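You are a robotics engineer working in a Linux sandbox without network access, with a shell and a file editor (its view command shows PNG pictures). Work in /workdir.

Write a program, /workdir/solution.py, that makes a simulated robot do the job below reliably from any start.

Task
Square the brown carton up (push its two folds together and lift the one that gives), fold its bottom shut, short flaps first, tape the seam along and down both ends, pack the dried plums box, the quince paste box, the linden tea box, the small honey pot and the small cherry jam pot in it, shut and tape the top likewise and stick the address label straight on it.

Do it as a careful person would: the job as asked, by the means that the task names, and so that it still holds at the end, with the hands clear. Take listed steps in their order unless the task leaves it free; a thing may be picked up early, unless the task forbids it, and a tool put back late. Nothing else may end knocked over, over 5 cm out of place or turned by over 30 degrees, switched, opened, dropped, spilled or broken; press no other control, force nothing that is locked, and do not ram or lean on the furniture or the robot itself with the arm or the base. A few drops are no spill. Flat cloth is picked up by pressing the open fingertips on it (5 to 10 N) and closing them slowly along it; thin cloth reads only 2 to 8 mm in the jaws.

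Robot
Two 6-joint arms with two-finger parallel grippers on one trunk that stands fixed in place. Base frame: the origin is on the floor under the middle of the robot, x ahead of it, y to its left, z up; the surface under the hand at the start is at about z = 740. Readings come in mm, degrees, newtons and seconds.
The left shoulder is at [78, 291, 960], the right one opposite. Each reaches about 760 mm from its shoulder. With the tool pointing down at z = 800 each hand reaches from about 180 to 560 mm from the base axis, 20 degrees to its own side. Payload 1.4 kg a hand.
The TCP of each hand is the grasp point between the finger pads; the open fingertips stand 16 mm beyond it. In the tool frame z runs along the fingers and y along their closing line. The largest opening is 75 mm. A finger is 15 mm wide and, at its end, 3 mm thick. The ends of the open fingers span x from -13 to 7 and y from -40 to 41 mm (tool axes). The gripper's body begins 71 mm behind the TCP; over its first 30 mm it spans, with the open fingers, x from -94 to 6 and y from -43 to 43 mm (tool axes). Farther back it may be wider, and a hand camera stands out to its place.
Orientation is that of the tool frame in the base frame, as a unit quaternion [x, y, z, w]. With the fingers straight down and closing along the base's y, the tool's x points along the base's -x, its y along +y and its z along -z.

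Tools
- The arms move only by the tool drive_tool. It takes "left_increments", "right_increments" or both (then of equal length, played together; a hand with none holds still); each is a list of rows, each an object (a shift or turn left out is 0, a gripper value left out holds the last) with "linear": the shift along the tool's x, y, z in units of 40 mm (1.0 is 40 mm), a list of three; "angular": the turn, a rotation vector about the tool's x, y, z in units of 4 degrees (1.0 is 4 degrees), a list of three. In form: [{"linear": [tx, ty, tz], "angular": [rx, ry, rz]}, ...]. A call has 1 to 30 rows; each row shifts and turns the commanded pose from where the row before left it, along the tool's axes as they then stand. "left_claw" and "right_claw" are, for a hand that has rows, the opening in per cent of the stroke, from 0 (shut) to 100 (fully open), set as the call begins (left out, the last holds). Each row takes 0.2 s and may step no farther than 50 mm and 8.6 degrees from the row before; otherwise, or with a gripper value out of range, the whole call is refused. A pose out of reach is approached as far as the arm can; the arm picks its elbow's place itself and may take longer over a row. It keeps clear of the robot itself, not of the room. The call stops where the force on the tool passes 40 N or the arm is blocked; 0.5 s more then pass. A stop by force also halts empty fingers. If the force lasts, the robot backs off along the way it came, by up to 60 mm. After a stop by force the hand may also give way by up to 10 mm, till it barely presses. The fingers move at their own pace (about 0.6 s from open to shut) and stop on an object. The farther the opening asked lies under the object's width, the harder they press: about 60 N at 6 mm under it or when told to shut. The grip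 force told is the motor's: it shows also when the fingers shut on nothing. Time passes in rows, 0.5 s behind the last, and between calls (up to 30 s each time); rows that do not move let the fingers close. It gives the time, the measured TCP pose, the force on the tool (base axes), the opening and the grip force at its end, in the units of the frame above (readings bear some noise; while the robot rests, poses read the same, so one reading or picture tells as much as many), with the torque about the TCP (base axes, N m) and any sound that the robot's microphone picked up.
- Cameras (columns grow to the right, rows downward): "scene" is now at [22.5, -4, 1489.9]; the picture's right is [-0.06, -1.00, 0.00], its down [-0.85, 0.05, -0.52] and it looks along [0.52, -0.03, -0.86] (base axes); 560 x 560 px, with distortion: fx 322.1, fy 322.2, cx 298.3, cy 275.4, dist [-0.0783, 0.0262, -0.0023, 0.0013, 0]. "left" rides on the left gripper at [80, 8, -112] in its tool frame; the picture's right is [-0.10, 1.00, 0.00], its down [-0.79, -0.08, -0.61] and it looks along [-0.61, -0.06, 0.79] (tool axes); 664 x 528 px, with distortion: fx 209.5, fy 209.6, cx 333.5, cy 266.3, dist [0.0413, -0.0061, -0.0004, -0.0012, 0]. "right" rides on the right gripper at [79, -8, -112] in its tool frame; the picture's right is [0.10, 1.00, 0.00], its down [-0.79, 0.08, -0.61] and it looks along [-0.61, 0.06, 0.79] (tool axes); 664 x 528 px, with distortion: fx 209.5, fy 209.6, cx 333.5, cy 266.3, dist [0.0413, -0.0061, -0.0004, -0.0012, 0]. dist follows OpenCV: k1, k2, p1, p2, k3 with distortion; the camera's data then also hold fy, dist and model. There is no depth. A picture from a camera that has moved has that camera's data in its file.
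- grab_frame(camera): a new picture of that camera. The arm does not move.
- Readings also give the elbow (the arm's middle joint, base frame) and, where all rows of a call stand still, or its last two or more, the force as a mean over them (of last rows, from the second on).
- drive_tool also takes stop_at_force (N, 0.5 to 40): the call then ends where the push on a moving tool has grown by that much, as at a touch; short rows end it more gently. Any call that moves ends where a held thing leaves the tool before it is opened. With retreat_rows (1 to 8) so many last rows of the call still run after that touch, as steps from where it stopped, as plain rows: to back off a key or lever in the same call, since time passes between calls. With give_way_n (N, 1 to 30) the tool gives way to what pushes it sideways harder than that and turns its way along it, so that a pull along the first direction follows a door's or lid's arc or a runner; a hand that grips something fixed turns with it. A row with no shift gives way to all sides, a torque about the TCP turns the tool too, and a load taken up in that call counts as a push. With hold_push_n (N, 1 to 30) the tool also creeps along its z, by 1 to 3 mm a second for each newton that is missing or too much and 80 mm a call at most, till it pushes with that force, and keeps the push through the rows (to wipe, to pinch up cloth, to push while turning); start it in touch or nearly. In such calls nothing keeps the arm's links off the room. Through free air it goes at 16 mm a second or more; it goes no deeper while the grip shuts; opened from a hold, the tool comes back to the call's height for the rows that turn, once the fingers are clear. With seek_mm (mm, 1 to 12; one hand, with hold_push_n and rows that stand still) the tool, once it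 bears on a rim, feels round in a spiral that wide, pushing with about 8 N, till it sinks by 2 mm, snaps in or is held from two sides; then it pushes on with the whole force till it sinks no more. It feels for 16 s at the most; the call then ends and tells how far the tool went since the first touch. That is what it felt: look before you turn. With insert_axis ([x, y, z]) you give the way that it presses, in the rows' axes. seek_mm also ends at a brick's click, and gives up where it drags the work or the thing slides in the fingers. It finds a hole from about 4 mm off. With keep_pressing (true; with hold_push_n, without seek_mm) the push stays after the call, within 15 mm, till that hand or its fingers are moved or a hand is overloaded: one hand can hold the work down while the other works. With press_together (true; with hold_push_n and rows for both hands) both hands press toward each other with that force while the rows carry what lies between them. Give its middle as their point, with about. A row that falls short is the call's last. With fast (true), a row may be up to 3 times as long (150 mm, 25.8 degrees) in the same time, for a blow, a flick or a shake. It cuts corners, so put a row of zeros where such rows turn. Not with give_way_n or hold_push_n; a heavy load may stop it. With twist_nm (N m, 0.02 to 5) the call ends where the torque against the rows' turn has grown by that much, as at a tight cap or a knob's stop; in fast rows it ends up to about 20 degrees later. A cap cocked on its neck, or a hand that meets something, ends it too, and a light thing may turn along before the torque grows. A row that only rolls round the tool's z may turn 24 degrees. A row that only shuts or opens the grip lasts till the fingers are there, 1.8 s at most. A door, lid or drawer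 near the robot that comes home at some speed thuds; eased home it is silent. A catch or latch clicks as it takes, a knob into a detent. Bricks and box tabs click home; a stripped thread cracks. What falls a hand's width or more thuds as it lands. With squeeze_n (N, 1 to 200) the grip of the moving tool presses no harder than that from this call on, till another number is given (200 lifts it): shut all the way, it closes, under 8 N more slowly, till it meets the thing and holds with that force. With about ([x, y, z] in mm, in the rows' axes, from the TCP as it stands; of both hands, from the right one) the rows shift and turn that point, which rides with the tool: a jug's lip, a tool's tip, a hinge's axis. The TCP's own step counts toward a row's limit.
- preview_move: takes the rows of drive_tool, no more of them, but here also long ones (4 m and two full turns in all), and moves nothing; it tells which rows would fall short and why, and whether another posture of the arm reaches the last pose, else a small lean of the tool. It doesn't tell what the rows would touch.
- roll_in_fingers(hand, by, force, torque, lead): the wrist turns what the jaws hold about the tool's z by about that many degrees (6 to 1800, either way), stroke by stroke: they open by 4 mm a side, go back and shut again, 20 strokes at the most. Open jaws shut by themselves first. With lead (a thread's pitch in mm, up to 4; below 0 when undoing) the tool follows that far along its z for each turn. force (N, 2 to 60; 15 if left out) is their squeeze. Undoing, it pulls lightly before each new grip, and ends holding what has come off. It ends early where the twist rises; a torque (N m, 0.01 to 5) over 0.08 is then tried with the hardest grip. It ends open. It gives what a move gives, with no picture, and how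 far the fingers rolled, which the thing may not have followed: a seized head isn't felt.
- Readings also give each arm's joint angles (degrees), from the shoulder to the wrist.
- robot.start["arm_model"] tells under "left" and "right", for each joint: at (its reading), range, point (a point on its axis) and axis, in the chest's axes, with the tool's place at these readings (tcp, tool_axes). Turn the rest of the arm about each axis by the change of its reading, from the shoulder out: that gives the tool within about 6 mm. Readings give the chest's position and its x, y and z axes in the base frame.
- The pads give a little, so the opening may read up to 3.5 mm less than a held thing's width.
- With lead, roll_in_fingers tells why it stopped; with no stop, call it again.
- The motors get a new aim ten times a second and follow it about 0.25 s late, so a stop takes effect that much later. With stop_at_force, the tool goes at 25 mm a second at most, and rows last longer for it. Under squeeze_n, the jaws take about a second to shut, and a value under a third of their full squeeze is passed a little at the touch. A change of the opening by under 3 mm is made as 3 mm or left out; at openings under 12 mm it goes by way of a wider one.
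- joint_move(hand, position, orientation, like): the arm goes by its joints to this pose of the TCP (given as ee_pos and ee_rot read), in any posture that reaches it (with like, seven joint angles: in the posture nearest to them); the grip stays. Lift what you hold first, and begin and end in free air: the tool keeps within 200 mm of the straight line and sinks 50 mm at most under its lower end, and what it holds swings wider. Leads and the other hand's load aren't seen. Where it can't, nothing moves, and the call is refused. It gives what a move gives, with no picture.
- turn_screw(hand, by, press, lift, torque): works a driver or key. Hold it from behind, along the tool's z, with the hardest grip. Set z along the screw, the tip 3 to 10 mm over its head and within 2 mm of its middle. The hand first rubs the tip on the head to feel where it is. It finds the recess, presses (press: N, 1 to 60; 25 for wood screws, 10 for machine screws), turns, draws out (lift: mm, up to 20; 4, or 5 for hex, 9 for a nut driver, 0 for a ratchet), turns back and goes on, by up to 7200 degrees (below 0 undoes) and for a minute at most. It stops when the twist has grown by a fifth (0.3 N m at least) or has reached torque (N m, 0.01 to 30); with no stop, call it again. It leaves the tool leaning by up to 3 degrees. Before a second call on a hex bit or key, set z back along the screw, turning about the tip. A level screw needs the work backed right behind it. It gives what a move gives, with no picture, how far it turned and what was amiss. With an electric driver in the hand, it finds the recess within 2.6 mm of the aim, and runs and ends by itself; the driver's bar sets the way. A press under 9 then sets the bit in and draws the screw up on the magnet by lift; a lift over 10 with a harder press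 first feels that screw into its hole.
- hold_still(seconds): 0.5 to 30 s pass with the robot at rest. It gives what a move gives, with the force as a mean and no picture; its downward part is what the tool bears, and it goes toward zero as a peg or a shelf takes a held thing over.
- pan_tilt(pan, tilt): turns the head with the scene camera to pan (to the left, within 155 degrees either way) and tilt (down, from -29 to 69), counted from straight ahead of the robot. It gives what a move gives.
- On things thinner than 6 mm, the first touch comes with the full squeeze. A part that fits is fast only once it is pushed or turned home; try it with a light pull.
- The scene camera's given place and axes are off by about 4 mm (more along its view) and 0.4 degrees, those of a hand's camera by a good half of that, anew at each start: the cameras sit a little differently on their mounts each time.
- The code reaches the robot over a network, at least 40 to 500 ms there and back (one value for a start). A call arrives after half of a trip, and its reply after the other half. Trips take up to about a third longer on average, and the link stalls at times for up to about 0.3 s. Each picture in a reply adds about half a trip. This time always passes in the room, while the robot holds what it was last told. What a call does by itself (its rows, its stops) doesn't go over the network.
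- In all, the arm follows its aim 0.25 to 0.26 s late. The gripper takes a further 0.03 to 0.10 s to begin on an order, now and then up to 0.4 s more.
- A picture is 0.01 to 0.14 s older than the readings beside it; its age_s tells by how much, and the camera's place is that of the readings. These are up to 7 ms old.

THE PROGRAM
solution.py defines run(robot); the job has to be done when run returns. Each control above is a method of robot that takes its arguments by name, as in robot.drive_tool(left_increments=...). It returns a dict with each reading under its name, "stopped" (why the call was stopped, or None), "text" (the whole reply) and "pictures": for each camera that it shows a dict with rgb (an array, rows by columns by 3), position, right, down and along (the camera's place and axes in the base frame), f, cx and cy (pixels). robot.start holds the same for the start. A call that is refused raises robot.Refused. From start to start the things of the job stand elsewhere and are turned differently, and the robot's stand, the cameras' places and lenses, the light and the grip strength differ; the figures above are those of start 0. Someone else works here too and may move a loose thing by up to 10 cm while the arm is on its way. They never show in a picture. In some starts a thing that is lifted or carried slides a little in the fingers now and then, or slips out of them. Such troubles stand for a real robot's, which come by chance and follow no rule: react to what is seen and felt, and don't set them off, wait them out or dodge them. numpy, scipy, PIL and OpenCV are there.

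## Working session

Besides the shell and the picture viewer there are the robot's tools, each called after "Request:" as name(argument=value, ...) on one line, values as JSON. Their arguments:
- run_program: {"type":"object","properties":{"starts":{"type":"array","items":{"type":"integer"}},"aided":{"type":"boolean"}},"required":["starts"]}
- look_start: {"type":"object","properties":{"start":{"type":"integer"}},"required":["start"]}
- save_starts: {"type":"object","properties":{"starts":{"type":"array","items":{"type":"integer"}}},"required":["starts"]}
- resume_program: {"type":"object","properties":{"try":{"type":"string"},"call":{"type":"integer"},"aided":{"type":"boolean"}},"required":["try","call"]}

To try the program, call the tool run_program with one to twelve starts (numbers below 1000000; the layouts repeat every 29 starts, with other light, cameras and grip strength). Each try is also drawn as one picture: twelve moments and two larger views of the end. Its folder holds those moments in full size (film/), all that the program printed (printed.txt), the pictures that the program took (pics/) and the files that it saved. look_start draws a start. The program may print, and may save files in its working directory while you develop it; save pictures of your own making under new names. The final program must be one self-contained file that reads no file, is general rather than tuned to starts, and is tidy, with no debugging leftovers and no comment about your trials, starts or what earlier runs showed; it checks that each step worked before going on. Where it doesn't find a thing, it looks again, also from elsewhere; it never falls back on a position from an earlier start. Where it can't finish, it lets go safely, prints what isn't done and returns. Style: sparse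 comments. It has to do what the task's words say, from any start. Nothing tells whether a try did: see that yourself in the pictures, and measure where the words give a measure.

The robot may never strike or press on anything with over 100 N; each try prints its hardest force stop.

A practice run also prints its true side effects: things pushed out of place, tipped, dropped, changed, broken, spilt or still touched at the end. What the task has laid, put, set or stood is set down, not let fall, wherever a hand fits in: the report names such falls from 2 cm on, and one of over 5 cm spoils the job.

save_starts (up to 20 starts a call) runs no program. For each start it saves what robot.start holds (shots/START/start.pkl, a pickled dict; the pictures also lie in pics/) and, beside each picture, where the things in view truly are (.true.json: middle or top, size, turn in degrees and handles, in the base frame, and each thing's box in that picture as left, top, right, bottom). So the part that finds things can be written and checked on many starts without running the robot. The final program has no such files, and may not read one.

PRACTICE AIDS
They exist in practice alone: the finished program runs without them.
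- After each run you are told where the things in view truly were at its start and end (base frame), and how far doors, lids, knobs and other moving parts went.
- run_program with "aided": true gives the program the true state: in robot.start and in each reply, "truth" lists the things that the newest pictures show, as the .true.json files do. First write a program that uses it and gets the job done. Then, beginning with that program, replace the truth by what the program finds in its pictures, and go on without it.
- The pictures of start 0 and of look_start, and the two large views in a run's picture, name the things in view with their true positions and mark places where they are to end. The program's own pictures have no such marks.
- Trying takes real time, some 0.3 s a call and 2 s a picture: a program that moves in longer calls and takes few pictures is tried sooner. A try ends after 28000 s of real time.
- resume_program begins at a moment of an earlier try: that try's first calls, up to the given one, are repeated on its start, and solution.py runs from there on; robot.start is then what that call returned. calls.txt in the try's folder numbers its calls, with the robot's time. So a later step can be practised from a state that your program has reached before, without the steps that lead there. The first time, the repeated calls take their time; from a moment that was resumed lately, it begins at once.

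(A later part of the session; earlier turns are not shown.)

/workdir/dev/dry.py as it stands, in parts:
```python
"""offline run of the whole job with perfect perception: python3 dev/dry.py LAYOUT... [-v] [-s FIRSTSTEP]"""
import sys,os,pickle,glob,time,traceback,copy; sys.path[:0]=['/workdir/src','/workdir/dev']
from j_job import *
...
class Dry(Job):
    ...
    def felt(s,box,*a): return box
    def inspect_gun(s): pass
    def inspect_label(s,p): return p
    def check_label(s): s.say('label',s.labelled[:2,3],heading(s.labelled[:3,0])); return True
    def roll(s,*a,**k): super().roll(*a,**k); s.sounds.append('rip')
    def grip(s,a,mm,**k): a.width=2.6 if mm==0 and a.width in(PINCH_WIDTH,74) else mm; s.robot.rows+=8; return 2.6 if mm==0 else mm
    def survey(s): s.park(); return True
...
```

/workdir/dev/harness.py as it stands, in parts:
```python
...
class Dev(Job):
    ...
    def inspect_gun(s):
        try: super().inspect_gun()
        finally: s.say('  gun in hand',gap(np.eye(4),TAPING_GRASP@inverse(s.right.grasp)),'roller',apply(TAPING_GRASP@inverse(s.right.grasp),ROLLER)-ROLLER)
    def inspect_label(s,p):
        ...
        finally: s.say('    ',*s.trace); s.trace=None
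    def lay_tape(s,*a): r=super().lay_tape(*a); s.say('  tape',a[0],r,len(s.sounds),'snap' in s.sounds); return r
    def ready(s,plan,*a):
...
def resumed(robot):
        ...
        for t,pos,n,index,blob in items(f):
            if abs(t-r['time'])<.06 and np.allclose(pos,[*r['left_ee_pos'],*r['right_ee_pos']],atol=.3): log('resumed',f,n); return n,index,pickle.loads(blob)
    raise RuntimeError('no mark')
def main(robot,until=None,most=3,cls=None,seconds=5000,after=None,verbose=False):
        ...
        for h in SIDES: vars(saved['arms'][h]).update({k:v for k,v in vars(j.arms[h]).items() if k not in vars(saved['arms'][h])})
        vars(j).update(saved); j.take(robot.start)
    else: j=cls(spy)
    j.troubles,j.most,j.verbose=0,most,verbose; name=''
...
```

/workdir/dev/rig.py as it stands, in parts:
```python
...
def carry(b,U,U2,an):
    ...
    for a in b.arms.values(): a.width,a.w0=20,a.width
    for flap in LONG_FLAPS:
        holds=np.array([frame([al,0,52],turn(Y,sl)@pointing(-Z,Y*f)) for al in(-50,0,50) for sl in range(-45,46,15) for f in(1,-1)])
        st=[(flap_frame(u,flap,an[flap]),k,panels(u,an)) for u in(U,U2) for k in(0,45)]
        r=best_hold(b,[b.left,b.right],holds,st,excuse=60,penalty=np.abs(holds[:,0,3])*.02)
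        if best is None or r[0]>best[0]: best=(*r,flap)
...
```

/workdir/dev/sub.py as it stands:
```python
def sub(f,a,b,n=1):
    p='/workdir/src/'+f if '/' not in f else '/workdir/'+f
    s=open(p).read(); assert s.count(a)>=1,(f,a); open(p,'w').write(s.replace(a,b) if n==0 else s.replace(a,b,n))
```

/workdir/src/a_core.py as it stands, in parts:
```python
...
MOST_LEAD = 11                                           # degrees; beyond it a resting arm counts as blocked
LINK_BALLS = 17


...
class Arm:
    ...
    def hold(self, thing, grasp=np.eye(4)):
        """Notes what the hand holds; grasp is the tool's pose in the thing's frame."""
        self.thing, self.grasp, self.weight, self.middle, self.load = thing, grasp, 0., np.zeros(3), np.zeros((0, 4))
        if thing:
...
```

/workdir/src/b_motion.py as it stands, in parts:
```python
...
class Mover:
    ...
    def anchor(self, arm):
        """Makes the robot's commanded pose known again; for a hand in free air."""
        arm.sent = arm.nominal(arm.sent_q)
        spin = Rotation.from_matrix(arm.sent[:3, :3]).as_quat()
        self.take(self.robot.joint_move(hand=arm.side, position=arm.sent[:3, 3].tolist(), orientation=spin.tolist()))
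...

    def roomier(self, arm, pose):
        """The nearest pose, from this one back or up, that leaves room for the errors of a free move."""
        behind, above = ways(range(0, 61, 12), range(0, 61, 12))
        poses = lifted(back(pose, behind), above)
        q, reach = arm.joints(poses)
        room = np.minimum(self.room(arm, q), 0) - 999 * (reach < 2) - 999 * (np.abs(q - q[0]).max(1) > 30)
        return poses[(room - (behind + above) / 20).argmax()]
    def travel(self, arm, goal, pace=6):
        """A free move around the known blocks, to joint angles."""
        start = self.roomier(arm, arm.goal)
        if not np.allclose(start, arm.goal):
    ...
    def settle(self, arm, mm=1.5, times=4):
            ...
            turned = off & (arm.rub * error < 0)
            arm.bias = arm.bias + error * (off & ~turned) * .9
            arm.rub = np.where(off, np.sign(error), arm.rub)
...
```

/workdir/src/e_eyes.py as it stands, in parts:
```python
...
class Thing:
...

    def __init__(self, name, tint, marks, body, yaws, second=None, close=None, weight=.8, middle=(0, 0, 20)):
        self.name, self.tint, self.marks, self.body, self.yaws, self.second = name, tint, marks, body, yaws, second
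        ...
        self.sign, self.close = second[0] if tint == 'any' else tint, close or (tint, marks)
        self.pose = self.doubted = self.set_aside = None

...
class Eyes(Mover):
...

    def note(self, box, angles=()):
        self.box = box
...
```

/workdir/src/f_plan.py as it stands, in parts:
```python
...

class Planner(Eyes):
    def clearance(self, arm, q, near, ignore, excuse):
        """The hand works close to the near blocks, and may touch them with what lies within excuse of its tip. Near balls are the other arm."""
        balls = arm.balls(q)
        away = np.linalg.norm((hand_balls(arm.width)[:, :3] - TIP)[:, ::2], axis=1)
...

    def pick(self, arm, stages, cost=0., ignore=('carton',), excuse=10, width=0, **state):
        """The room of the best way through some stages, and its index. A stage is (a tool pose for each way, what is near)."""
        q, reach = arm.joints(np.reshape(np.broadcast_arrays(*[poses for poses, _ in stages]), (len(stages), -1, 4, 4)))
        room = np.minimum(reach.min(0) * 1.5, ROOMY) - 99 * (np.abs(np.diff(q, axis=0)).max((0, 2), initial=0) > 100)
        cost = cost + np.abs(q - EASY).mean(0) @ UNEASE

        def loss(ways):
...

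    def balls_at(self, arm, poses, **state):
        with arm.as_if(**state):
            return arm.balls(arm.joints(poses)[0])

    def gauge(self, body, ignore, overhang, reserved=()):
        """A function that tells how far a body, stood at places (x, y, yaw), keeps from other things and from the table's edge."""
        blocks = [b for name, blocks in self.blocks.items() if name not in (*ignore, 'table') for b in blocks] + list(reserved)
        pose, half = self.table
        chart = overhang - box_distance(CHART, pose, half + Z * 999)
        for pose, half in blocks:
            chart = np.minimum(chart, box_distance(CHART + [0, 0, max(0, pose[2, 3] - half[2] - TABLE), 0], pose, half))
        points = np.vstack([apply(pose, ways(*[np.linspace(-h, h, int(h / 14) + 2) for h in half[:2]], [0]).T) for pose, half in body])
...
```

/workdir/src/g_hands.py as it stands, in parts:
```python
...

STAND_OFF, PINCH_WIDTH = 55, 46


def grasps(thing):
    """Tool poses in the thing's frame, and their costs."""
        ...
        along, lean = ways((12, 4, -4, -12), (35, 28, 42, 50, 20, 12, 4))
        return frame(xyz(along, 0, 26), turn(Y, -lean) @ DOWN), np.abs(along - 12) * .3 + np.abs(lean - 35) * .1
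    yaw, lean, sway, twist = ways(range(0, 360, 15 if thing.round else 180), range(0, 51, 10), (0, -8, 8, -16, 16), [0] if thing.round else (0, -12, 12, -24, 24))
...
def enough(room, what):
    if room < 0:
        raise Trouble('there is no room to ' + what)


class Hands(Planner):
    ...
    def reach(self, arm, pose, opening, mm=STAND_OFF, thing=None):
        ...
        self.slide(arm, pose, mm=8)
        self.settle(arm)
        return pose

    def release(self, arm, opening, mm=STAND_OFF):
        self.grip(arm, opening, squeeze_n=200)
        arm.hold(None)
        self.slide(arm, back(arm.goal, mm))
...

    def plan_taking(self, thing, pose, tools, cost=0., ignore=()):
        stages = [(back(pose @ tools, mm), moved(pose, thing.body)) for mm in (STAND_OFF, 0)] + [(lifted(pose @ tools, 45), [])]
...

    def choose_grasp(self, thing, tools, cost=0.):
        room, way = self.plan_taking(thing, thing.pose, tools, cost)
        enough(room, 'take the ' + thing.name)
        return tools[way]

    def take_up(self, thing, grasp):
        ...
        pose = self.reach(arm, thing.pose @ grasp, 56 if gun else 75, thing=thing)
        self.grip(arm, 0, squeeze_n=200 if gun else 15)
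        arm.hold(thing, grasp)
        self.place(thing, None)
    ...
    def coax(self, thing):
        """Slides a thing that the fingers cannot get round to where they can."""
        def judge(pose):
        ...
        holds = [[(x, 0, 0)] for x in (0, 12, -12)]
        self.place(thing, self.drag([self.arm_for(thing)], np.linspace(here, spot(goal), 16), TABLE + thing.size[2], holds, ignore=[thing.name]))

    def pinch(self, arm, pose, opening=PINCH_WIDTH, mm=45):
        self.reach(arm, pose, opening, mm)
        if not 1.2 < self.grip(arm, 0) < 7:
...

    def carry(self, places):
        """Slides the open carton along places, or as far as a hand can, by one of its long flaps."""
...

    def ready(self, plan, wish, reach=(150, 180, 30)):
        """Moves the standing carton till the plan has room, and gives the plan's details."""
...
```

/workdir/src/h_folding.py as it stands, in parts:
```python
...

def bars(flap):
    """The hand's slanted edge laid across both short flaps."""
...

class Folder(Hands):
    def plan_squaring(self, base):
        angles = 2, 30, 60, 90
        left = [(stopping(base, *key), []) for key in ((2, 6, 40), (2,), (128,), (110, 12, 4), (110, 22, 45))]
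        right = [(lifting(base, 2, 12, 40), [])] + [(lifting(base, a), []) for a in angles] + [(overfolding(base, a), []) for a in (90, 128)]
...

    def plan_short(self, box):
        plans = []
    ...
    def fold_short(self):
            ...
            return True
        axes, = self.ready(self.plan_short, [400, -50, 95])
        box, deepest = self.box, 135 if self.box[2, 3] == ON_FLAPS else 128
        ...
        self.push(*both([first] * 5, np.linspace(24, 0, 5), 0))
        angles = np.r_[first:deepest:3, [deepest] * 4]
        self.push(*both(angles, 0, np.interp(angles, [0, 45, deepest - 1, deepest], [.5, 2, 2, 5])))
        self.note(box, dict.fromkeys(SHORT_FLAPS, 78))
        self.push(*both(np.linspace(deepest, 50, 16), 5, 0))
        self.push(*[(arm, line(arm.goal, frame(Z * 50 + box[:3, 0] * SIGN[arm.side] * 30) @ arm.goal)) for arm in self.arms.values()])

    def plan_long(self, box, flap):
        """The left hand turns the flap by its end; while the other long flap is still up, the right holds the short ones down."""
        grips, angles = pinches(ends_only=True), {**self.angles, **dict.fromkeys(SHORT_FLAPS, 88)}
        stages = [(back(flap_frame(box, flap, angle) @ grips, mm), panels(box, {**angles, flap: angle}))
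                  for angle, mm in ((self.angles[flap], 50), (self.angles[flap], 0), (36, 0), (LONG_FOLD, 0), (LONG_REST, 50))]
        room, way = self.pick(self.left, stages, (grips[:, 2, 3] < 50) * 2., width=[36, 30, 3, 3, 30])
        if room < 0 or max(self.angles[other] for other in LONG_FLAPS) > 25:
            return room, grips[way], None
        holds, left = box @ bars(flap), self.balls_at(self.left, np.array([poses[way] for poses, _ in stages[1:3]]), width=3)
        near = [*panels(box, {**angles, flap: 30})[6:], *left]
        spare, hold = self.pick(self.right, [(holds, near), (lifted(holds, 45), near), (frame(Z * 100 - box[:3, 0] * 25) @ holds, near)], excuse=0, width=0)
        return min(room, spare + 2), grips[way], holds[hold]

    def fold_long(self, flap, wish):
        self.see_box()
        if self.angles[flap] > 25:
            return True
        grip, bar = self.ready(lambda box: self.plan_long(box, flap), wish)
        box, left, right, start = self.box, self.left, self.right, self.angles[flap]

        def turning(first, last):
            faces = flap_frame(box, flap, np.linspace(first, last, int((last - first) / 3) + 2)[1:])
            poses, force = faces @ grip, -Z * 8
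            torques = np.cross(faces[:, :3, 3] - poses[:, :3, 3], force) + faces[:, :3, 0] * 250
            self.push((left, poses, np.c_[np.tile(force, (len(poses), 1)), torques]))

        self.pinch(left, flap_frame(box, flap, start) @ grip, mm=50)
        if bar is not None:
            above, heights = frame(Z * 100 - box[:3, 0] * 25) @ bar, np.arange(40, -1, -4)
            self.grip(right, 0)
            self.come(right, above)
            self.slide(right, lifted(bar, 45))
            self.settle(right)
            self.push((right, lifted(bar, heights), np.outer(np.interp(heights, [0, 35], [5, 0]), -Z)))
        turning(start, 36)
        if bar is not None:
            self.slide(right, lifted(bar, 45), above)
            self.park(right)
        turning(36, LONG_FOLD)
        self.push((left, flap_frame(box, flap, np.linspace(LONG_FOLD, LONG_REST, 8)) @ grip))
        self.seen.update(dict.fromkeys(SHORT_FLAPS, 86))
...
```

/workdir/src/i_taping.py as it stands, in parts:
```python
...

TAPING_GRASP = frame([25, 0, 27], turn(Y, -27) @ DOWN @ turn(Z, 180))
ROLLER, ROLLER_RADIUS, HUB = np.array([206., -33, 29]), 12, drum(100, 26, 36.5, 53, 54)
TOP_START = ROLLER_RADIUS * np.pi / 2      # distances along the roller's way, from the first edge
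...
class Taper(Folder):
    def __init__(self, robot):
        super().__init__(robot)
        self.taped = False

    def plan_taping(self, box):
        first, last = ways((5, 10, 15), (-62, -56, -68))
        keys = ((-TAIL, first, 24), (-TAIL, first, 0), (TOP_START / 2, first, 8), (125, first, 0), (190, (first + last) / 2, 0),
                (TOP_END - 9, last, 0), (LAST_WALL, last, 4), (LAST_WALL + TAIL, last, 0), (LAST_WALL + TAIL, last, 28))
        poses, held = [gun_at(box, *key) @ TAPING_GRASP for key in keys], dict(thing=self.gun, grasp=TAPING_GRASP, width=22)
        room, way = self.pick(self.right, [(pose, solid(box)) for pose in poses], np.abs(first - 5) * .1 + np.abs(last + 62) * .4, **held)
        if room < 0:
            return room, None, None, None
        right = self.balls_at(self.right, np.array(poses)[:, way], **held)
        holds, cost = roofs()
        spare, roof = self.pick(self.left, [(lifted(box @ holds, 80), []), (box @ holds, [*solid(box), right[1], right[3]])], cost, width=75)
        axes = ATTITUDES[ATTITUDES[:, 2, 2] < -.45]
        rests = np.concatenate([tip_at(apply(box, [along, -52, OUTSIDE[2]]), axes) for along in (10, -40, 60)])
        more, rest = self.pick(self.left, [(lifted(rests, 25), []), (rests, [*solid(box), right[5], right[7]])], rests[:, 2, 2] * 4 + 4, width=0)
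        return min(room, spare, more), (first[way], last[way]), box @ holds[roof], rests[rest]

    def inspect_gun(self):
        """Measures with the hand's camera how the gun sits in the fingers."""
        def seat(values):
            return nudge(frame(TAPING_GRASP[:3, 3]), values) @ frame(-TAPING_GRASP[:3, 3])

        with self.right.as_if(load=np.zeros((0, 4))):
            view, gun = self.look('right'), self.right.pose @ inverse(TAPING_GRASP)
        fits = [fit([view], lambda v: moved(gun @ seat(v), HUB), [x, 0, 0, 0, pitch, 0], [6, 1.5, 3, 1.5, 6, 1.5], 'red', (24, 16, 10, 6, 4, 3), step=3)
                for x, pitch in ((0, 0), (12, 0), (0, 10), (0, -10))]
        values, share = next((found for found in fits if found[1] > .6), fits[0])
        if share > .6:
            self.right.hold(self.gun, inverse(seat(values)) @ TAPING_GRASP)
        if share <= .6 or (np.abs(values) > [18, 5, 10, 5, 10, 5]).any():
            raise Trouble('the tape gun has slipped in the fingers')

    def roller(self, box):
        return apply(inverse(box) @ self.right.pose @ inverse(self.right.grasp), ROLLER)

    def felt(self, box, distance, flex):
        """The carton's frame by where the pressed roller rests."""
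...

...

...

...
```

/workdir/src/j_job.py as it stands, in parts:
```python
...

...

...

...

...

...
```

```bash
cd /workdir; cat > /tmp/e.py <<'EOF'
import sys; sys.path[:0]=['/workdir/dev']
from sub import sub
def cut(f,a,b,new):
    p='/workdir/src/'+f; s=open(p).read(); i=s.index(a); k=s.index(b,i) if b else len(s); open(p,'w').write(s[:i]+new+s[k:])
# ---- motion
sub('a_core.py','LINK_BALLS = 17\n','LINK_BALLS, NO_LOAD = 17, np.zeros((0, 4))\n')
sub('a_core.py','np.zeros(3), np.zeros((0, 4))','np.zeros(3), NO_LOAD')
sub('b_motion.py','def roomier(self, arm, pose):','def roomier(self, arm, pose, highest=60):')
sub('b_motion.py','ways(range(0, 61, 12), range(0, 61, 12))','ways(range(0, 61, 12), range(0, highest + 1, 12))')
sub('b_motion.py','.max(1) > 30)','.max(1) > highest / 6 + 20)')
sub('b_motion.py','start = self.roomier(arm, arm.goal)','start = self.roomier(arm, arm.goal, 200)')
sub('b_motion.py','''in free air."""
        for _ in range(times):''','''in free air."""
        least, most = arm.bias - MOST_BIAS / 2, arm.bias + MOST_BIAS / 2
        for _ in range(times):''')
sub('b_motion.py','arm.bias = arm.bias + error * (off & ~turned) * .9','arm.bias = np.clip(arm.bias + error * (off & ~turned) * .9, least, most)')
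# ---- eyes
sub('e_eyes.py','''self.pose = self.doubted = self.set_aside = None''','''self.pose, self.doubted, self.set_aside, self.origins = None, None, None, []''')
sub('e_eyes.py','''    def note(self, box, angles=()):''','''    def tape_cover(self):
        """How much of the seam, and of the upper part of the nearer end, shows the tape's stronger colour."""
        view, across = self.look(), [-50, -40, 40, 50, -7, 7]
        end = np.sign(self.box[:3, 0] @ (view.pose - self.box)[:3, 3]) * OUTSIDE[0]
        spots = grid(np.linspace(-102, 102, 15), across, OUTSIDE[2])
        if apply(inverse(self.box), view.pose[:3, 3])[0] / end > 2:
            spots = np.vstack([spots, grid(end, across, OUTSIDE[2] - np.arange(12, 37, 8)).swapaxes(0, 1)])
        strength = view.at(view.colour, apply(self.box, spots)) @ [1, -1, 0]
        return np.mean(strength[:, 4:].min(1) > np.median(strength[:, :4]) + .2)

    def note(self, box, angles=()):''')
# ---- plan
sub('f_plan.py','''class Planner(Eyes):
''','''class Planner(Eyes):
    setbacks = 0      # in the present step; they make the choices vary

''')
sub('f_plan.py','excuse=10, width=0, **state):','excuse=10, width=0, jump=100, **state):')
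sub('f_plan.py','initial=0) > 100)','initial=0) > jump)')
sub('f_plan.py','mean(0) @ UNEASE\n','mean(0) @ UNEASE + self.dice.uniform(0, 2 * self.setbacks, len(room))\n')
cut('f_plan.py','    def balls_at','    def gauge','''    def balls_at(self, arm, poses, **state):
        """The room that the arm takes at the poses, and where it is commanded to so as to bear its load there."""
        with arm.as_if(**state):
            q = arm.joints(poses)[0]
            balls = arm.balls(q)
            if not arm.weight:
                return balls
            arm.load = NO_LOAD
            return np.hstack([balls, arm.balls([row + arm.give(row, Z * arm.weight * 1.2, arm.middle) for row in q])])

''')
# ---- hands
cut('g_hands.py','''        self.settle(arm)
        return pose''','    def release','''        self.settle(arm)
        if thing and (pose - arm.pose)[:3, 3] @ pose[:3, 2] > 6:
            raise Trouble('something is in the way of the fingers')
        return pose

''')
cut('g_hands.py','    def plan_taking','    def choose_grasp','''    def plan_taking(self, thing, poses, tools, cost=0., ignore=()):
        """With one and the same of the tool poses, at one pose of the thing or at several."""
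        stages = [(lifted(back(pose @ tools, behind), up), [] if up else moved(pose, thing.body))
                  for pose in np.reshape(poses, (-1, 4, 4)) for behind, up in ((STAND_OFF, 0), (0, 0), (0, 45))]
        return self.pick(self.arm_for(thing), stages, cost, (thing.name, *ignore), excuse=35, width=75 - 19 * (thing is self.gun),
                         jump=100 if len(stages) == 3 else 360, load=NO_LOAD)

''')
sub('g_hands.py','''        self.grip(arm, 0, squeeze_n=200 if gun else 15)
''','''        thing.origins.append(thing.pose)
        self.grip(arm, 0, squeeze_n=200 if gun else 15)
''')
sub('g_hands.py','''        enough(room, 'take the ' + thing.name)
        holds =''','''        if room < 0:
            return False
        holds =''')
sub('g_hands.py','''holds, ignore=[thing.name]))
''','''holds, ignore=[thing.name]))
        return True
''')
sub('g_hands.py','''to where they can."""''','''to where they can, if there is such a place."""''')
cut('g_hands.py','    def carry','    def ready','''    def plan_pinch(self, arm, flap, keys, grips, cost, angles=()):
        """A pinch that holds through keys (the carton's pose, the flap's angle), with the way to it and from it."""
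        keys = [(*keys[0], 50, 36), (*keys[0], 0, 32)] + [(*key, 0, 3) for key in keys[1:-1]] + [(*keys[-1], 0, 30), (*keys[-1], 50, 30)]
        stages = [(back(flap_frame(box, flap, angle) @ grips, mm), panels(box, {**self.angles, **dict(angles), flap: angle})) for box, angle, mm, _ in keys]
        room, way = self.pick(arm, stages, cost, width=[key[3] for key in keys])
        return room, grips[way]

    def carry(self, places):
        """Slides the open carton along places, or as far as a hand can, by one of its long flaps."""
        grips, best = pinches(), (-99,)
        for share, flap, arm in itertools.product((1, .6, .35), LONG_FLAPS[::-1], self.arms.values()):
            boxes = stand(*places[:max(2, int(len(places) * share))].T, self.box[2, 3])
            room, grip = self.plan_pinch(arm, flap, [(boxes[k], self.angles[flap]) for k in (0, len(boxes) // 2, -1)], grips, np.abs(grips[:, 0, 3]) * .03)
            best = max(best, (room + share * 4, arm, flap_frame(boxes, flap, self.angles[flap]) @ grip, boxes[-1]), key=lambda b: b[0])
            if room >= GOOD - 2:
                break
        room, arm, path, box = best
        enough(room - 4, 'move the carton')
        self.pinch(arm, path[0])
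        self.push((arm, [*lifted(path, 2), path[-1]]))
        self.note(box)
        self.settle(arm, times=2)
        self.release(arm, PINCH_WIDTH, 50)

''')
sub('g_hands.py','''    def pinch(self, arm, pose, opening=PINCH_WIDTH, mm=45):
        self.reach(arm, pose, opening, mm)''','''    def pinch(self, arm, pose):
        self.reach(arm, pose, PINCH_WIDTH, 50)''')
# ---- folding
cut('h_folding.py','def bars','class Folder','''def bars(place, yaws, tilt=0):
    """The closed hand's slanted edge laid level about a place, with its tip toward one of the yaws."""
    sway, yaw = ways(range(-40, 41, 5), yaws)
    axes = turn(Y, 12 * np.abs(np.sin(np.radians(sway))) - tilt) @ turn(X, sway) @ turn(Y, -37.5) @ DOWN @ turn(Z, 180)
    return frame(place, turn(Z, yaw)) @ tip_at(X * 54, axes, [-8, 0, 14])


''')
sub('h_folding.py','''class Folder(Hands):
''','''class Folder(Hands):
    creased = False

''')
sub('h_folding.py','''    def plan_short(self, box):''','''    def swing(self, arm, flap, grip, first, last):
        """Turns a pinched flap, pressing the carton on the table meanwhile."""
        faces = flap_frame(self.box, flap, np.linspace(first, last, int(abs(last - first) / 3) + 2)[1:])
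        poses = faces @ grip
        self.push((arm, poses, wrench(poses, faces[:, :3, 3], -Z * 8, faces[:, :3, 0] * 250 * np.sign(last - first))), rest=0)

    def unwind(self, arm, flap, grip, first, last):
        """Back to where the flap will rest, so that it does not throw the carton when it is let go."""
        self.push((arm, flap_frame(self.box, flap, np.linspace(first, last, 8)) @ grip))
        self.release(arm, PINCH_WIDTH, 50)

    def bend_out(self, flap):
        """A long flap that leans in would catch the short ones."""
        def plan(box):
            keys, grips = [(box, angle) for angle in (self.angles[flap], -24, -8)], pinches()
            return max([(*self.plan_pinch(arm, flap, keys, grips, np.abs(grips[:, 0, 3]) * .03), arm) for arm in self.arms.values()], key=lambda p: p[0])

        grip, arm = self.ready(plan, [400, -50, 95])
        self.pinch(arm, flap_frame(self.box, flap, self.angles[flap]) @ grip)
        self.swing(arm, flap, grip, self.angles[flap], -24)
        self.angles[flap] = -7
        self.unwind(arm, flap, grip, -24, -8)
        self.see_box()

    def plan_short(self, box):''')
sub('h_folding.py','''        axes, = self.ready(self.plan_short''','''        for flap in LONG_FLAPS:
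            if self.seen[flap] > (-3 if self.setbacks else 2):
                self.bend_out(flap)
        axes, = self.ready(self.plan_short''')
cut('h_folding.py','        angles = np.r_[first:deepest:3','        self.push(*both(np.linspace(deepest','''        self.note(box, dict.fromkeys(SHORT_FLAPS, 78))
        for angles in np.r_[first:60:3], np.r_[60:deepest:3, [deepest] * 4]:
            self.push(*both(angles, 0, np.interp(angles, [0, 45, deepest - 1, deepest], [.5, 2, 2, 5])), rest=0)
            if max(np.linalg.norm(gap(arm.pose, arm.goal)[:3]) for arm in self.arms.values()) > 42:
                raise Trouble('the short flaps are caught')
''')
cut('h_folding.py','    def plan_long',None,'''    def plan_long(self, box, flap):
        """The left hand turns the flap by its end; while the other long flap is still up, the right holds the short ones down."""
        grips, flat = pinches(ends_only=True), dict.fromkeys(SHORT_FLAPS, 88)
        keys = [(box, angle) for angle in (self.angles[flap], 36, LONG_FOLD, LONG_REST)]
        room, grip = self.plan_pinch(self.left, flap, keys, grips, (grips[:, 2, 3] < 50) * 2., flat)
        if room < 0 or max(self.angles[other] for other in LONG_FLAPS) > 22:
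            return room, grip, None
        holds = box @ bars([8, -16 * flap[1], 45], (-10, 0, 10), 8)
        near = [*panels(box, {**self.angles, flap: 30})[6:], *self.balls_at(self.left, flap_frame(box, flap, np.array([0, 36])) @ grip, width=3)]
        spare, hold = self.pick(self.right, [(holds, near), (lifted(holds, 45), near), (frame(Z * 100 - box[:3, 0] * 25) @ holds, near)], excuse=0, width=0)
        return min(room, spare + 2), grip, holds[hold]

    def fold_long(self, flap, wish):
        self.see_box()
        if self.angles[flap] > 22:
            return True
        grip, bar = self.ready(lambda box: self.plan_long(box, flap), wish)
        box, left, right, start = self.box, self.left, self.right, self.angles[flap]
        self.pinch(left, flap_frame(box, flap, start) @ grip)
        if bar is not None:
            above, heights = frame(Z * 100 - box[:3, 0] * 25) @ bar, np.arange(40, -1, -4)
            self.grip(right, 0)
            self.come(right, above)
            self.slide(right, lifted(bar, 45))
            self.settle(right)
            self.push((right, lifted(bar, heights), np.outer(np.interp(heights, [0, 35], [5, 0]), -Z)))
        self.angles[flap], self.creased = LONG_REST - 6, False
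        self.swing(left, flap, grip, start, 36)
        if bar is not None:
            self.slide(right, lifted(bar, 45), above)
            self.park(right)
        self.swing(left, flap, grip, 36, LONG_FOLD)
        self.seen.update(dict.fromkeys(SHORT_FLAPS, 86))
        self.note(box, dict.fromkeys(SHORT_FLAPS, 86))
        self.unwind(left, flap, grip, LONG_FOLD, LONG_REST)

    def crease(self):
        """Presses both long flaps flat once, so that they come to rest close enough for the fingers to span them."""
        holds = np.concatenate([self.box @ bars([x, 0, OUTSIDE[2]], (-100, -90, -80, 80, 90, 100)) for x in (0, -30, 30)])
        stages = [(lifted(holds, 90), []), (holds, moved(self.box, [cuboid(-OUTSIDE, OUTSIDE - Z * 14)]))]
        room, way, arm = max([(*self.pick(arm, stages, np.arange(len(holds)) * 2 / len(holds), excuse=0), arm) for arm in self.arms.values()], key=lambda p: p[0])
        self.creased = True
        if room > 2:
            heights = np.arange(80, -1, -4)
            poses, middles = lifted(holds[way], heights), apply(holds[way], [-51, 0, -19]) + np.outer(heights, Z)
            self.grip(arm, 0)
            self.come(arm, lifted(holds[way], 90))
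            self.note(self.box, dict.fromkeys(LONG_FLAPS, 48))
            self.push((arm, poses, wrench(poses, middles, np.outer(np.interp(heights, [0, 50, 70], [17, 10, 0]), -Z))))
            self.push((arm, poses[::-1], wrench(poses, middles, np.outer(np.interp(heights, [0, 30], [12, 0]), -Z))[::-1]))
''')
# ---- taping
cut('i_taping.py','    def __init__','    def inspect_gun','''    taped = False

    def gun_site(self, needs, ignore=()):
        """A place for the gun, out of the carton's way."""
        gun, places = self.gun, ways(range(200, 640, 15), range(-640, -300, 15), range(-180, 180, 10)).T
        corners = np.vstack([apply(pose, HULL * half) for pose, half in gun.body])
        inmost = (stand(*places.T)[:, 1] @ np.c_[corners, np.ones(len(corners))].T).max(1)
        middles = (stand(*places.T) @ np.r_[gun.middle, 1])[:, :2]
        crowding = sum(np.linalg.norm(middles - thing.pose[:2, 3], axis=1) < 150 for thing in self.goods if thing.name in ignore)
        return self.free_site(gun, places, np.clip(inmost + LANE['right'] + 10, 0, None) * 2 + crowding * 15, needs, ignore)

    def carry_gun(self, goal):
        """To the goal, or to a place on the way if no one grasp will do for both."""
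        gun, (tools, cost) = self.gun, grasps(self.gun)
        room, way = self.plan_taking(gun, [gun.pose, goal], tools, cost)
        grasp = tools[way] if room > 1 else self.choose_grasp(gun, tools, cost)
        if room <= 1:
            room, way = self.plan_taking(gun, goal, tools, cost)
            enough(room, 'set the tape gun down')
            goal = self.gun_site([grasp, tools[way]])
        self.take_up(gun, grasp)
        self.put_down(self.right, goal)

    def plan_taping(self, box):
        first, last = ways((5, 10, 15), (-62, -56, -68))
        keys = ((-TAIL, first, 24), (-TAIL, first, 0), (TOP_START / 2, first, 8), (125, first, 0), (190, (first + last) / 2, 0),
                (TOP_END - 9, last, 0), (LAST_WALL, last, 4), (LAST_WALL + TAIL, last, 0), (LAST_WALL + TAIL, last, 28))
        poses, held = [gun_at(box, *key) @ TAPING_GRASP for key in keys], dict(thing=self.gun, grasp=TAPING_GRASP, width=22)
        room, way = self.pick(self.right, [(pose, solid(box)) for pose in poses], np.abs(first - 5) * .1 + np.abs(last + 62) * .4, **held)
        taking = self.balls_at(self.right, back(self.gun.set_aside @ TAPING_GRASP, np.array([0, STAND_OFF])), width=56)
        room = min(room, box_distance(taking, *solid(box, 65)[0]).min() - 3)
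        if room < 0:
            return room, None, None, None
        right = self.balls_at(self.right, np.array(poses)[:, way], **held)
        holds, cost = roofs()
        stages = [(lifted(box @ holds, 80), []), (box @ holds, [*solid(box), right[1], right[3]])]
        spare, roof = self.pick(self.left, stages, cost, width=75)
        axes = ATTITUDES[ATTITUDES[:, 2, 2] < -.45]
        rests = np.concatenate([tip_at(apply(box, [along, -52, OUTSIDE[2]]), axes) for along in (10, -40, 60)])
        stages = [(lifted(rests, 25), [right[5]]), (rests, [*solid(box), right[5], right[7]]), (lifted(rests, -35), [right[5], right[7]])]
        more, rest = self.pick(self.left, stages, rests[:, 2, 2] * 4 + 4, width=0)
        return min(room, spare, more), (first[way], last[way]), box @ holds[roof], rests[rest]

''')
sub('i_taping.py','load=np.zeros((0, 4))','load=NO_LOAD')
sub('i_taping.py','loads = np.c_[ways, np.cross(apply(box, axes) - poses[:, :3, 3], ways)] * forces[:, None]','loads = wrench(poses, apply(box, axes), ways * forces[:, None])')
sub('i_taping.py','''[20, 6, 0]), -Z)))
        if gap(roof, left.pose)[2] > 12:''','''[20, 4, 0]), -Z)))
        if abs(gap(roof, left.pose)[2]) > 12:''')
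sub('i_taping.py','''        self.blocks['carton'] = solid(box)
        self.come(right''','''        self.note(box, dict.fromkeys(FLAPS, 90))
        self.seen.update(dict.fromkeys(SHORT_FLAPS, 90))
        self.come(right''')
cut('i_taping.py','    def tape_up','    def plan_turning','''    def tape_up(self, wish):
        gun = self.gun
        self.see_box()
        cover = self.tape_cover()
        self.sealed = cover > .4
        if self.taped and cover > .9:
            return True
        if not self.sealed:
            self.note(self.box, {flap: min(self.angles[flap], 52) for flap in LONG_FLAPS})
        plan = self.ready(self.plan_taping, wish)
        if not self.creased:
            return self.crease()
        self.see(gun)
        if self.plan_taking(gun, gun.pose, TAPING_GRASP)[0] < 1:
            if self.plan_taking(gun, gun.set_aside, TAPING_GRASP)[0] < 3:
                gun.set_aside = self.gun_site([self.choose_grasp(gun, *grasps(gun)), TAPING_GRASP])
            return self.carry_gun(gun.set_aside)
        self.take_up(gun, TAPING_GRASP)
        self.inspect_gun()
        self.taped = self.lay_tape(*plan)
        self.put_down(self.right, gun.set_aside)

''')
sub('i_taping.py','TAPING_GRASP = frame([25, 0, 27], turn(Y, -27) @ DOWN @ turn(Z, 180))\n','')
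sub('g_hands.py','STAND_OFF, PINCH_WIDTH = 55, 46\n','''STAND_OFF, PINCH_WIDTH = 55, 46
LANE = {'left': 310, 'right': 370}      # things keep so far from the middle, out of the carton's way
TAPING_GRASP = frame([25, 0, 27], turn(Y, -27) @ DOWN @ turn(Z, 180))
''')
sub('g_hands.py','''        return frame(xyz(along, 0, 26), turn(Y, -lean) @ DOWN), np.abs(along - 12) * .3 + np.abs(lean - 35) * .1''',
'''        return np.r_[frame(xyz(along, 0, 26), turn(Y, -lean) @ DOWN), [TAPING_GRASP]], np.r_[np.abs(along - 12) * .3 + np.abs(lean - 35) * .1, 2]''')
# ---- job
sub('j_job.py',"LANE = {'left': 310, 'right': 370}      # things keep so far from the middle, out of the carton's way\n",'')
cut('j_job.py','        self.gun_home, self.gun_grasp, self.packed','    def plan_packing','''        self.packed, self.labelled = set(), None

    def reserve_gun_park(self):
        gun, movable = self.gun, [thing.name for thing in self.goods if thing.round] + ['carton']
        gun.set_aside = self.gun_site([self.choose_grasp(gun, *grasps(gun)), TAPING_GRASP], movable)
        self.reserved = moved(gun.set_aside, [(pose, half + 18) for pose, half in gun.body])
        return True

    def set_aside(self, thing, only_if_free=False):
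        """Moves one of the goods out of the way, or nearer, if need be."""
        self.see(thing)
        arm, here = self.arm_for(thing), spot(thing.pose)
        side, lane = SIGN[arm.side], LANE[arm.side]
        if thing.set_aside is not None and np.linalg.norm(gap(thing.set_aside, thing.pose)[:2]) < 25:
            return True
        clear = self.gauge(thing.body, list(self.blocks), 99, self.reserved)(here)[0] > 0
        if clear and side * here[1] > lane - 20 and self.plan_taking(thing, thing.pose, packing_grasps(thing))[0] > 7:
            return True
        if self.plan_taking(thing, thing.pose, *grasps(thing))[0] < (7 if only_if_free else 5) and (only_if_free or self.coax(thing)):
            return only_if_free
        grasp = self.choose_grasp(thing, *grasps(thing))
        places = ways(range(200, 640, 15), np.arange(200, 660, 15) * side, range(0, 360, 30)).T
        cost = np.clip(lane + 30 - side * places[:, 1], 0, None) * 2 + np.linalg.norm(places[:, :2] - here[:2], axis=1) * .1
        cost += np.clip(np.linalg.norm(places[:, :2] - arm.points[0, :2], axis=1) - 440, 0, None)
        thing.set_aside = self.free_site(thing, places, cost, [grasp, packing_grasps(thing)])
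        self.take_up(thing, grasp)
        self.put_down(arm, thing.set_aside)

    def move_gun(self, home=False):
        goal = self.gun.origins[0] if home else self.gun.set_aside
        self.see(self.gun)
        if (np.abs(gap(self.gun.pose, goal)[[0, 1, 5]]) < [20, 20, 10]).all():
            self.reserved = []
            return True
        self.carry_gun(goal)

''')
sub('j_job.py','moved(self.gun_home,','moved(self.gun.origins[0],')
cut('j_job.py','    def let_go','    def steps','''    def empty(self, arm, elsewhere):
        thing = arm.thing
        if thing:
            self.check_held(arm)
            places = ways(range(200, 640, 15), np.arange(100, 660, 15) * SIGN[arm.side], range(0, 360, 30)).T
            self.put_down(arm, self.free_site(thing, places, np.abs(np.abs(places[:, 1]) - 400), [arm.grasp]) if elsewhere else thing.origins[-1])
        elif np.abs(arm.aim - PARKED).max() > 3:
            self.release(arm, min(75, arm.width + 25) if arm.width > arm.asked + 1.2 else arm.asked, 50)

    def let_go(self):
        """Puts down what is held and gets both hands clear."""
        arms, mishaps = sorted(self.arms.values(), key=lambda arm: arm.thing is not None), (Trouble, self.robot.Refused)
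        for arm in arms:
            arm.bias = np.zeros(6)
        with suppress(*mishaps):
            self.drive({arm: [arm.aim] for arm in arms}, {arm: [np.zeros(6)] for arm in arms})
        for arm in arms:
            for elsewhere in False, True, True:
                with suppress(*mishaps):
                    self.empty(arm, elsewhere)
                    break
            with suppress(*mishaps):
                self.park(arm)

    def attempt(self, step, *details):
        """Each step first looks whether it is done, so it is repeated till it says so."""
        reason, self.setbacks = 'it does not come out right', 0
        for _ in range(9):
            try:
                if step(*details):
                    return
            except (Trouble, self.robot.Refused) as trouble:
                reason, self.setbacks = trouble, self.setbacks + 1
                self.let_go()
                if self.left.thing or self.right.thing:
                    break
        raise Trouble(reason)

''')
sub('j_job.py','''        for thing in sorted(self.goods, key=lambda thing: thing.pose[0, 3]):
            yield 'move the %s out of the way' % thing.name, self.set_aside, thing
        yield 'move the tape gun out of the way', self.move_gun, self.gun.set_aside''','''        for only_if_free, thing in itertools.product((True, False), sorted(self.goods, key=lambda thing: thing.pose[0, 3])):
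            yield 'move the %s out of the way' % thing.name, self.set_aside, thing, only_if_free
        yield 'move the tape gun out of the way', self.move_gun''')
sub('j_job.py','self.move_gun, self.gun_home','self.move_gun, True')
sub('dev/dry.py','''    def inspect_gun(s): pass''','''    def inspect_gun(s): pass
    def tape_cover(s): return float(s.taped)
    def crease(s):
        n=s.robot.calls; super().crease()
        if n==s.robot.calls: s.say('! no crease')''')
EOF
python3 /tmp/e.py; export OMP_NUM_THREADS=1 OPENBLAS_NUM_THREADS=1; time python3 dev/dry.py 12 -v; grep -n "MARK" runs/093_start28/log.txt | awk '{$1="";print}' | cut -c1-70 | tail -32
```

```text
12: ok sim 1520s cpu 57s calls 458
  find the things                             8s cpu    0s  
  find a place for the tape gun               0s cpu    2s  
  move the dried plums box out of the way    30s cpu    1s  put [440. 350.  60.]
  move the quince paste box out of the way    0s cpu    0s  
  move the honey pot out of the way          28s cpu    1s  put [ 395. -590.    0.]
  move the linden tea box out of the way      0s cpu    0s  
  move the cherry jam pot out of the way     30s cpu    1s  put [ 320. -620.    0.]
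  move the dried plums box out of the way     0s cpu    0s  
  move the quince paste box out of the way    0s cpu    0s  
  move the honey pot out of the way           0s cpu    0s  
  move the linden tea box out of the way      0s cpu    0s  
  move the cherry jam pot out of the way      0s cpu    0s  
  move the tape gun out of the way           29s cpu    0s  put [ 350. -505.   20.]
  square the carton up                       91s cpu    2s  drag [405. -40.  12.]
  stand the carton up                        37s cpu    7s  
  fold the short flaps of the bottom         44s cpu    5s  r=15
  fold a long flap of the bottom             88s cpu    2s  carry [ 485. -115.   92.]; r=11
  fold the other long flap of the bottom     38s cpu    1s  r=13
  tape the bottom                           215s cpu    8s  carry [ 460. -135.  138.]; r=12; put [ 350. -505.   20.]
  turn the carton over                       89s cpu    5s  drag [455.   0. 124.]; r=11
  pack the dried plums box                   43s cpu    1s  r=13
  pack the linden tea box                    42s cpu    1s  r=13
  pack the honey pot                         37s cpu    1s  r=12
  pack the cherry jam pot                    38s cpu    1s  r=12
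  pack the quince paste box                  41s cpu    1s  r=11
  fold the short flaps of the top            54s cpu    5s  r=15
  fold a long flap of the top                93s cpu    2s  carry [ 485. -115.   92.]; r=11
  fold the other long flap of the top        38s cpu    1s  r=13
  tape the top                              220s cpu    7s  carry [ 490. -135.  132.]; r=11; put [ 350. -505.   20.]
  stick the label on                        155s cpu    3s  drag [465. -60. 126.]; r=14; label [  0. -33.] 180.0
  put the tape gun back                      31s cpu    0s  put [ 401. -358.    2.]
 161 222 MARK 7 move the tape gun out of the way
 188 260 MARK 7 move the tape gun out of the way
 193 267 MARK 8 square the carton up
 240 373 MARK 8 square the carton up
 246 387 MARK 9 stand the carton up
 265 424 MARK 9 stand the carton up
 271 436 MARK 10 fold the short flaps of the bottom
 287 474 MARK 10 fold the short flaps of the bottom
 295 489 MARK 11 fold a long flap of the bottom
 330 550 MARK 11 fold a long flap of the bottom
 335 559 MARK 12 fold the other long flap of the bottom
 354 594 MARK 12 fold the other long flap of the bottom
 359 603 MARK 13 tape the bottom
 494 812 MARK 13 tape the bottom
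 498 818 MARK 14 turn the carton over
 546 911 MARK 14 turn the carton over
 553 923 MARK 15 pack the dried plums box
 583 970 MARK 15 pack the dried plums box
 588 980 MARK 16 pack the linden tea box
 616 1028 MARK 16 pack the linden tea box
 621 1038 MARK 17 pack the honey pot
 647 1079 MARK 17 pack the honey pot
 651 1086 MARK 18 pack the cherry jam pot
 681 1133 MARK 18 pack the cherry jam pot
 685 1140 MARK 19 pack the quince paste box
 711 1181 MARK 19 pack the quince paste box
 716 1191 MARK 20 fold the short flaps of the top
 746 1246 MARK 20 fold the short flaps of the top
 777 1302 MARK 20 fold the short flaps of the top
 811 1359 MARK 20 fold the short flaps of the top
 841 1413 MARK 20 fold the short flaps of the top
 870 1466 MARK 20 fold the short flaps of the top
real	0m58.021s
user	0m57.313s
sys	0m0.171s
```

```bash
cd /workdir; cat > /tmp/e.py <<'EOF'
import sys; sys.path[:0]=['/workdir/dev']
from sub import sub
sub('dev/harness.py',"log('resumed',f,n); return n,index,pickle.loads(blob)","log('resumed',f,n); return n,index+5*(index>6 and f<'/workdir/runs/095'),pickle.loads(blob)")
sub('dev/harness.py',"        vars(j).update(saved); j.take(robot.start)","        vars(j).update(saved); j.take(robot.start)\n        if saved.get('gun_home') is not None and not j.gun.origins: j.gun.origins=[saved['gun_home']]")
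sub('dev/harness.py',"    def lay_tape(s,*a)","    def tape_cover(s): r=super().tape_cover(); s.say('  cover %.2f'%r); return r\n    def bend_out(s,f): s.say('  bend out',f,round(s.seen[f],1)); super().bend_out(f)\n    def lay_tape(s,*a)")
sub('dev/harness.py',"""        try: super().inspect_gun()
        finally: s.say('  gun in hand',""","""        try: s.case('gun',super().inspect_gun)
        finally: t=s.now.get('tape gun'); s.say('  gun truth',t and {k:v for k,v in t.items() if k not in('name','box','size')}); s.say('  gun in hand',""")
EOF
python3 /tmp/e.py; cat > solution.py <<'EOF'
import sys; sys.path[:0]=['/workdir/src','/workdir/dev']
from harness import *
class D(Dev):
    def swing(s,*a): super().swing(*a); s.snap('left','scene')
    def unwind(s,*a): super().unwind(*a); s.snap('left','scene')
def run(robot): main(robot,most=2,cls=D)
EOF
export OMP_NUM_THREADS=1 OPENBLAS_NUM_THREADS=1; (nice python3 dev/dry.py > /tmp/dry.txt 2>&1 &) ; python3 -c "
import json;d=json.load(open('shots/12/pics/000_scene.true.json'));print([t for t in (d if isinstance(d,list) else d['things']) if 'gun' in t['name']])"
```

```text
[{'name': 'red tape gun', 'centre': [456.0, -341.0, 769.0], 'size': [307.0, 125.0, 58.0], 'yaw': 2.0, 'tilt': 0, 'foot_top_z': [740.0, 798.0], 'handles': [[363.0, -362.0, 769.0]], 'box': [376, 183, 423, 276]}]
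```

Request:
resume_program(try="093_start28", call=716, aided=true)

```text
start 28: the program crashed; ended at 1191 s after 0 calls; force stops 0; side effects: none; picture: runs/095_start28/film.png
truly, at the start (base frame, mm): brown carton middle [402.0, 63.0, 742.0], turned -59.0 degrees; dried plums box middle [410.0, 269.0, 758.0], turned 41.0 degrees; brown carton inside top [363.0, 40.0, 818.0], turned -59.0 degrees; quince paste box middle [296.0, 293.0, 754.0], turned 124.0 degrees; linden tea box middle [469.0, 417.0, 760.0], turned -125.0 degrees; small honey pot middle [368.0, -485.0, 761.0], turned -91.0 degrees; small cherry jam pot middle [573.0, -508.0, 761.0], turned 69.0 degrees; address label middle [537.0, 275.0, 815.0], turned -85.0 degrees; red tape gun middle [412.0, -305.0, 769.0], turned -6.0 degrees; brown carton right bottom flap middle [423.0, -140.0, 744.0], turned to -0.0 degrees (shut 90.0, open 0.0); brown carton back bottom flap middle [401.0, -111.0, 751.0], turned to 0.0 degrees (shut 90.0, open 0.0); label feeder middle [563.0, 277.0, 777.0], turned -85.0 degrees
truly, at the end (base frame, mm): brown carton middle [477.0, -16.0, 792.0], turned -113.0 degrees; dried plums box middle [428.0, -53.0, 765.0], turned -112.0 degrees; quince paste box middle [386.0, 14.0, 802.0], turned 68.0 degrees; linden tea box middle [362.0, -25.0, 767.0], turned 66.0 degrees; small honey pot middle [457.0, 23.0, 768.0], turned 22.0 degrees; address label middle [537.0, 275.0, 815.0], turned -85.0 degrees
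truly, parts that move: brown carton right bottom flap turns from 90 (shut) to 0 (open) degrees: -0 at the start, -0 to 89.9 on the way, 89.9 at the end; brown carton back bottom flap turns from 90 (shut) to 0 (open) degrees: 0 at the start, 0 to 0 on the way, 0 at the end; brown carton left wall turns from 90 (shut) to 0 (open) degrees: 89.8 at the start, 89.8 to 89.8 on the way, 89.8 at the end; brown carton left top flap turns from 90 (shut) to 0 (open) degrees: 1.4 at the start, 1.3 to 1.4 on the way, 1.3 at the end; brown carton left bottom flap turns from 90 (shut) to 0 (open) degrees: 89.9 at the start, 89.8 to 89.9 on the way, 89.8 at the end; brown carton back wall turns from 90 (shut) to 0 (open) degrees: 90.2 at the start, 90.2 to 90.2 on the way, 90.2 at the end; brown carton back top flap turns from 90 (shut) to 0 (open) degrees: 5.7 at the start, 4.8 to 5.7 on the way, 4.8 at the end; brown carton front bottom flap turns from 90 (shut) to 0 (open) degrees: 90.2 at the start, 90.2 to 90.2 on the way, 90.2 at the end
Traceback (most recent call last):
  File "solution.py", line 6, in run
    def run(robot): main(robot,most=2,cls=D)
                    ~~~~^^^^^^^^^^^^^^^^^^^^
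  File "/workdir/dev/harness.py", line 121, in main
    spy.n,first,saved=resumed(robot); spy.start=pickle.load(open('/workdir/shots/12/start.pkl','rb')); j=cls(spy)
                      ~~~~~~~^^^^^^^
  File "/workdir/dev/harness.py", line 117, in resumed
    raise RuntimeError('no mark')
RuntimeError: no mark
```

```bash
cd /workdir; ls -la runs/093_start28 runs/095_start28 runs/094*; cat runs/095_start28/calls.txt | tail -3 | cut -c1-300; sed -n 714,718p runs/093_start28/calls.txt | cut -c1-200; python3 - <<'EOF'
import sys; sys.path[:0]=['/workdir/src','/workdir/dev']
from harness import *
for t,pos,n,index,blob in items('runs/093_start28/marks.pkl'):
    if 700<n<750: print(t,pos,n,index)
EOF
```

```text
runs/093_start28:
total 38524
drwxr-xr-x   2 agent agent     4096 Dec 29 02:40 .
drwxr-xr-x 127 agent agent     4096 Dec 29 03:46 ..
-rw-r--r--   1 agent agent    20758 Jan  1  1970 calls.txt
-rw-r--r--   1 agent agent 37359514 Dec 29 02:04 cases.pkl
-rw-r--r--   1 agent agent  1088150 Jan  1  1970 film.png
-rw-r--r--   1 agent agent    14183 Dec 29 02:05 log.txt
-rw-r--r--   1 agent agent   932961 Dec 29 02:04 marks.pkl
-rw-r--r--   1 agent agent       80 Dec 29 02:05 printed.txt
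-rw-r--r--   1 agent agent      129 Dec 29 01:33 solution.py
-rw-r--r--   1 agent agent     6634 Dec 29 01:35 world.pkl

runs/094_start28:
total 3052
drwxr-xr-x   4 agent agent    4096 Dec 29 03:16 .
drwxr-xr-x 127 agent agent    4096 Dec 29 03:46 ..
-rw-r--r--   1 agent agent   15879 Jan  1  1970 calls.txt
-rw-r--r--   1 agent agent 1984025 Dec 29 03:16 cases.pkl
drwxr-xr-x   2 agent agent    4096 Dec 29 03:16 film
-rw-r--r--   1 agent agent 1028964 Jan  1  1970 film.png
-rw-r--r--   1 agent agent    6583 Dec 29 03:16 log.txt
-rw-r--r--   1 agent agent   47058 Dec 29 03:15 marks.pkl
drwxr-xr-x   2 agent agent   12288 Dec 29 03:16 pics
-rw-r--r--   1 agent agent      60 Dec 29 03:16 printed.txt
-rw-r--r--   1 agent agent     458 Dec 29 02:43 solution.py

runs/095_start28:
total 768
drwxr-xr-x   3 agent agent   4096 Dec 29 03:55 .
drwxr-xr-x 127 agent agent   4096 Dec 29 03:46 ..
-rw-r--r--   1 agent agent  16562 Jan  1  1970 calls.txt
drwxr-xr-x   2 agent agent   4096 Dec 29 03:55 film
-rw-r--r--   1 agent agent 744297 Jan  1  1970 film.png
-rw-r--r--   1 agent agent    693 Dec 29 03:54 printed.txt
-rw-r--r--   1 agent agent    262 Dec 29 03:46 solution.py
714 1189.8 s drive_tool
715 1189.9 s grab_frame
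716 1191.3 s hold_still
714 1189.8 s drive_tool
715 1189.9 s grab_frame
716 1191.3 s hold_still
717 1191.4 s grab_frame
718 1195.0 s drive_tool
1181.3 [394.4, 12.6, 963.8, 188.9, -521.7, 1109.9] 711 19
1191.3 [190.8, 521.0, 1110.6, 188.5, -521.2, 1109.6] 716 20
1246.4 [188.8, 516.2, 1109.7, 190.1, -519.4, 1115.8] 746 20
```

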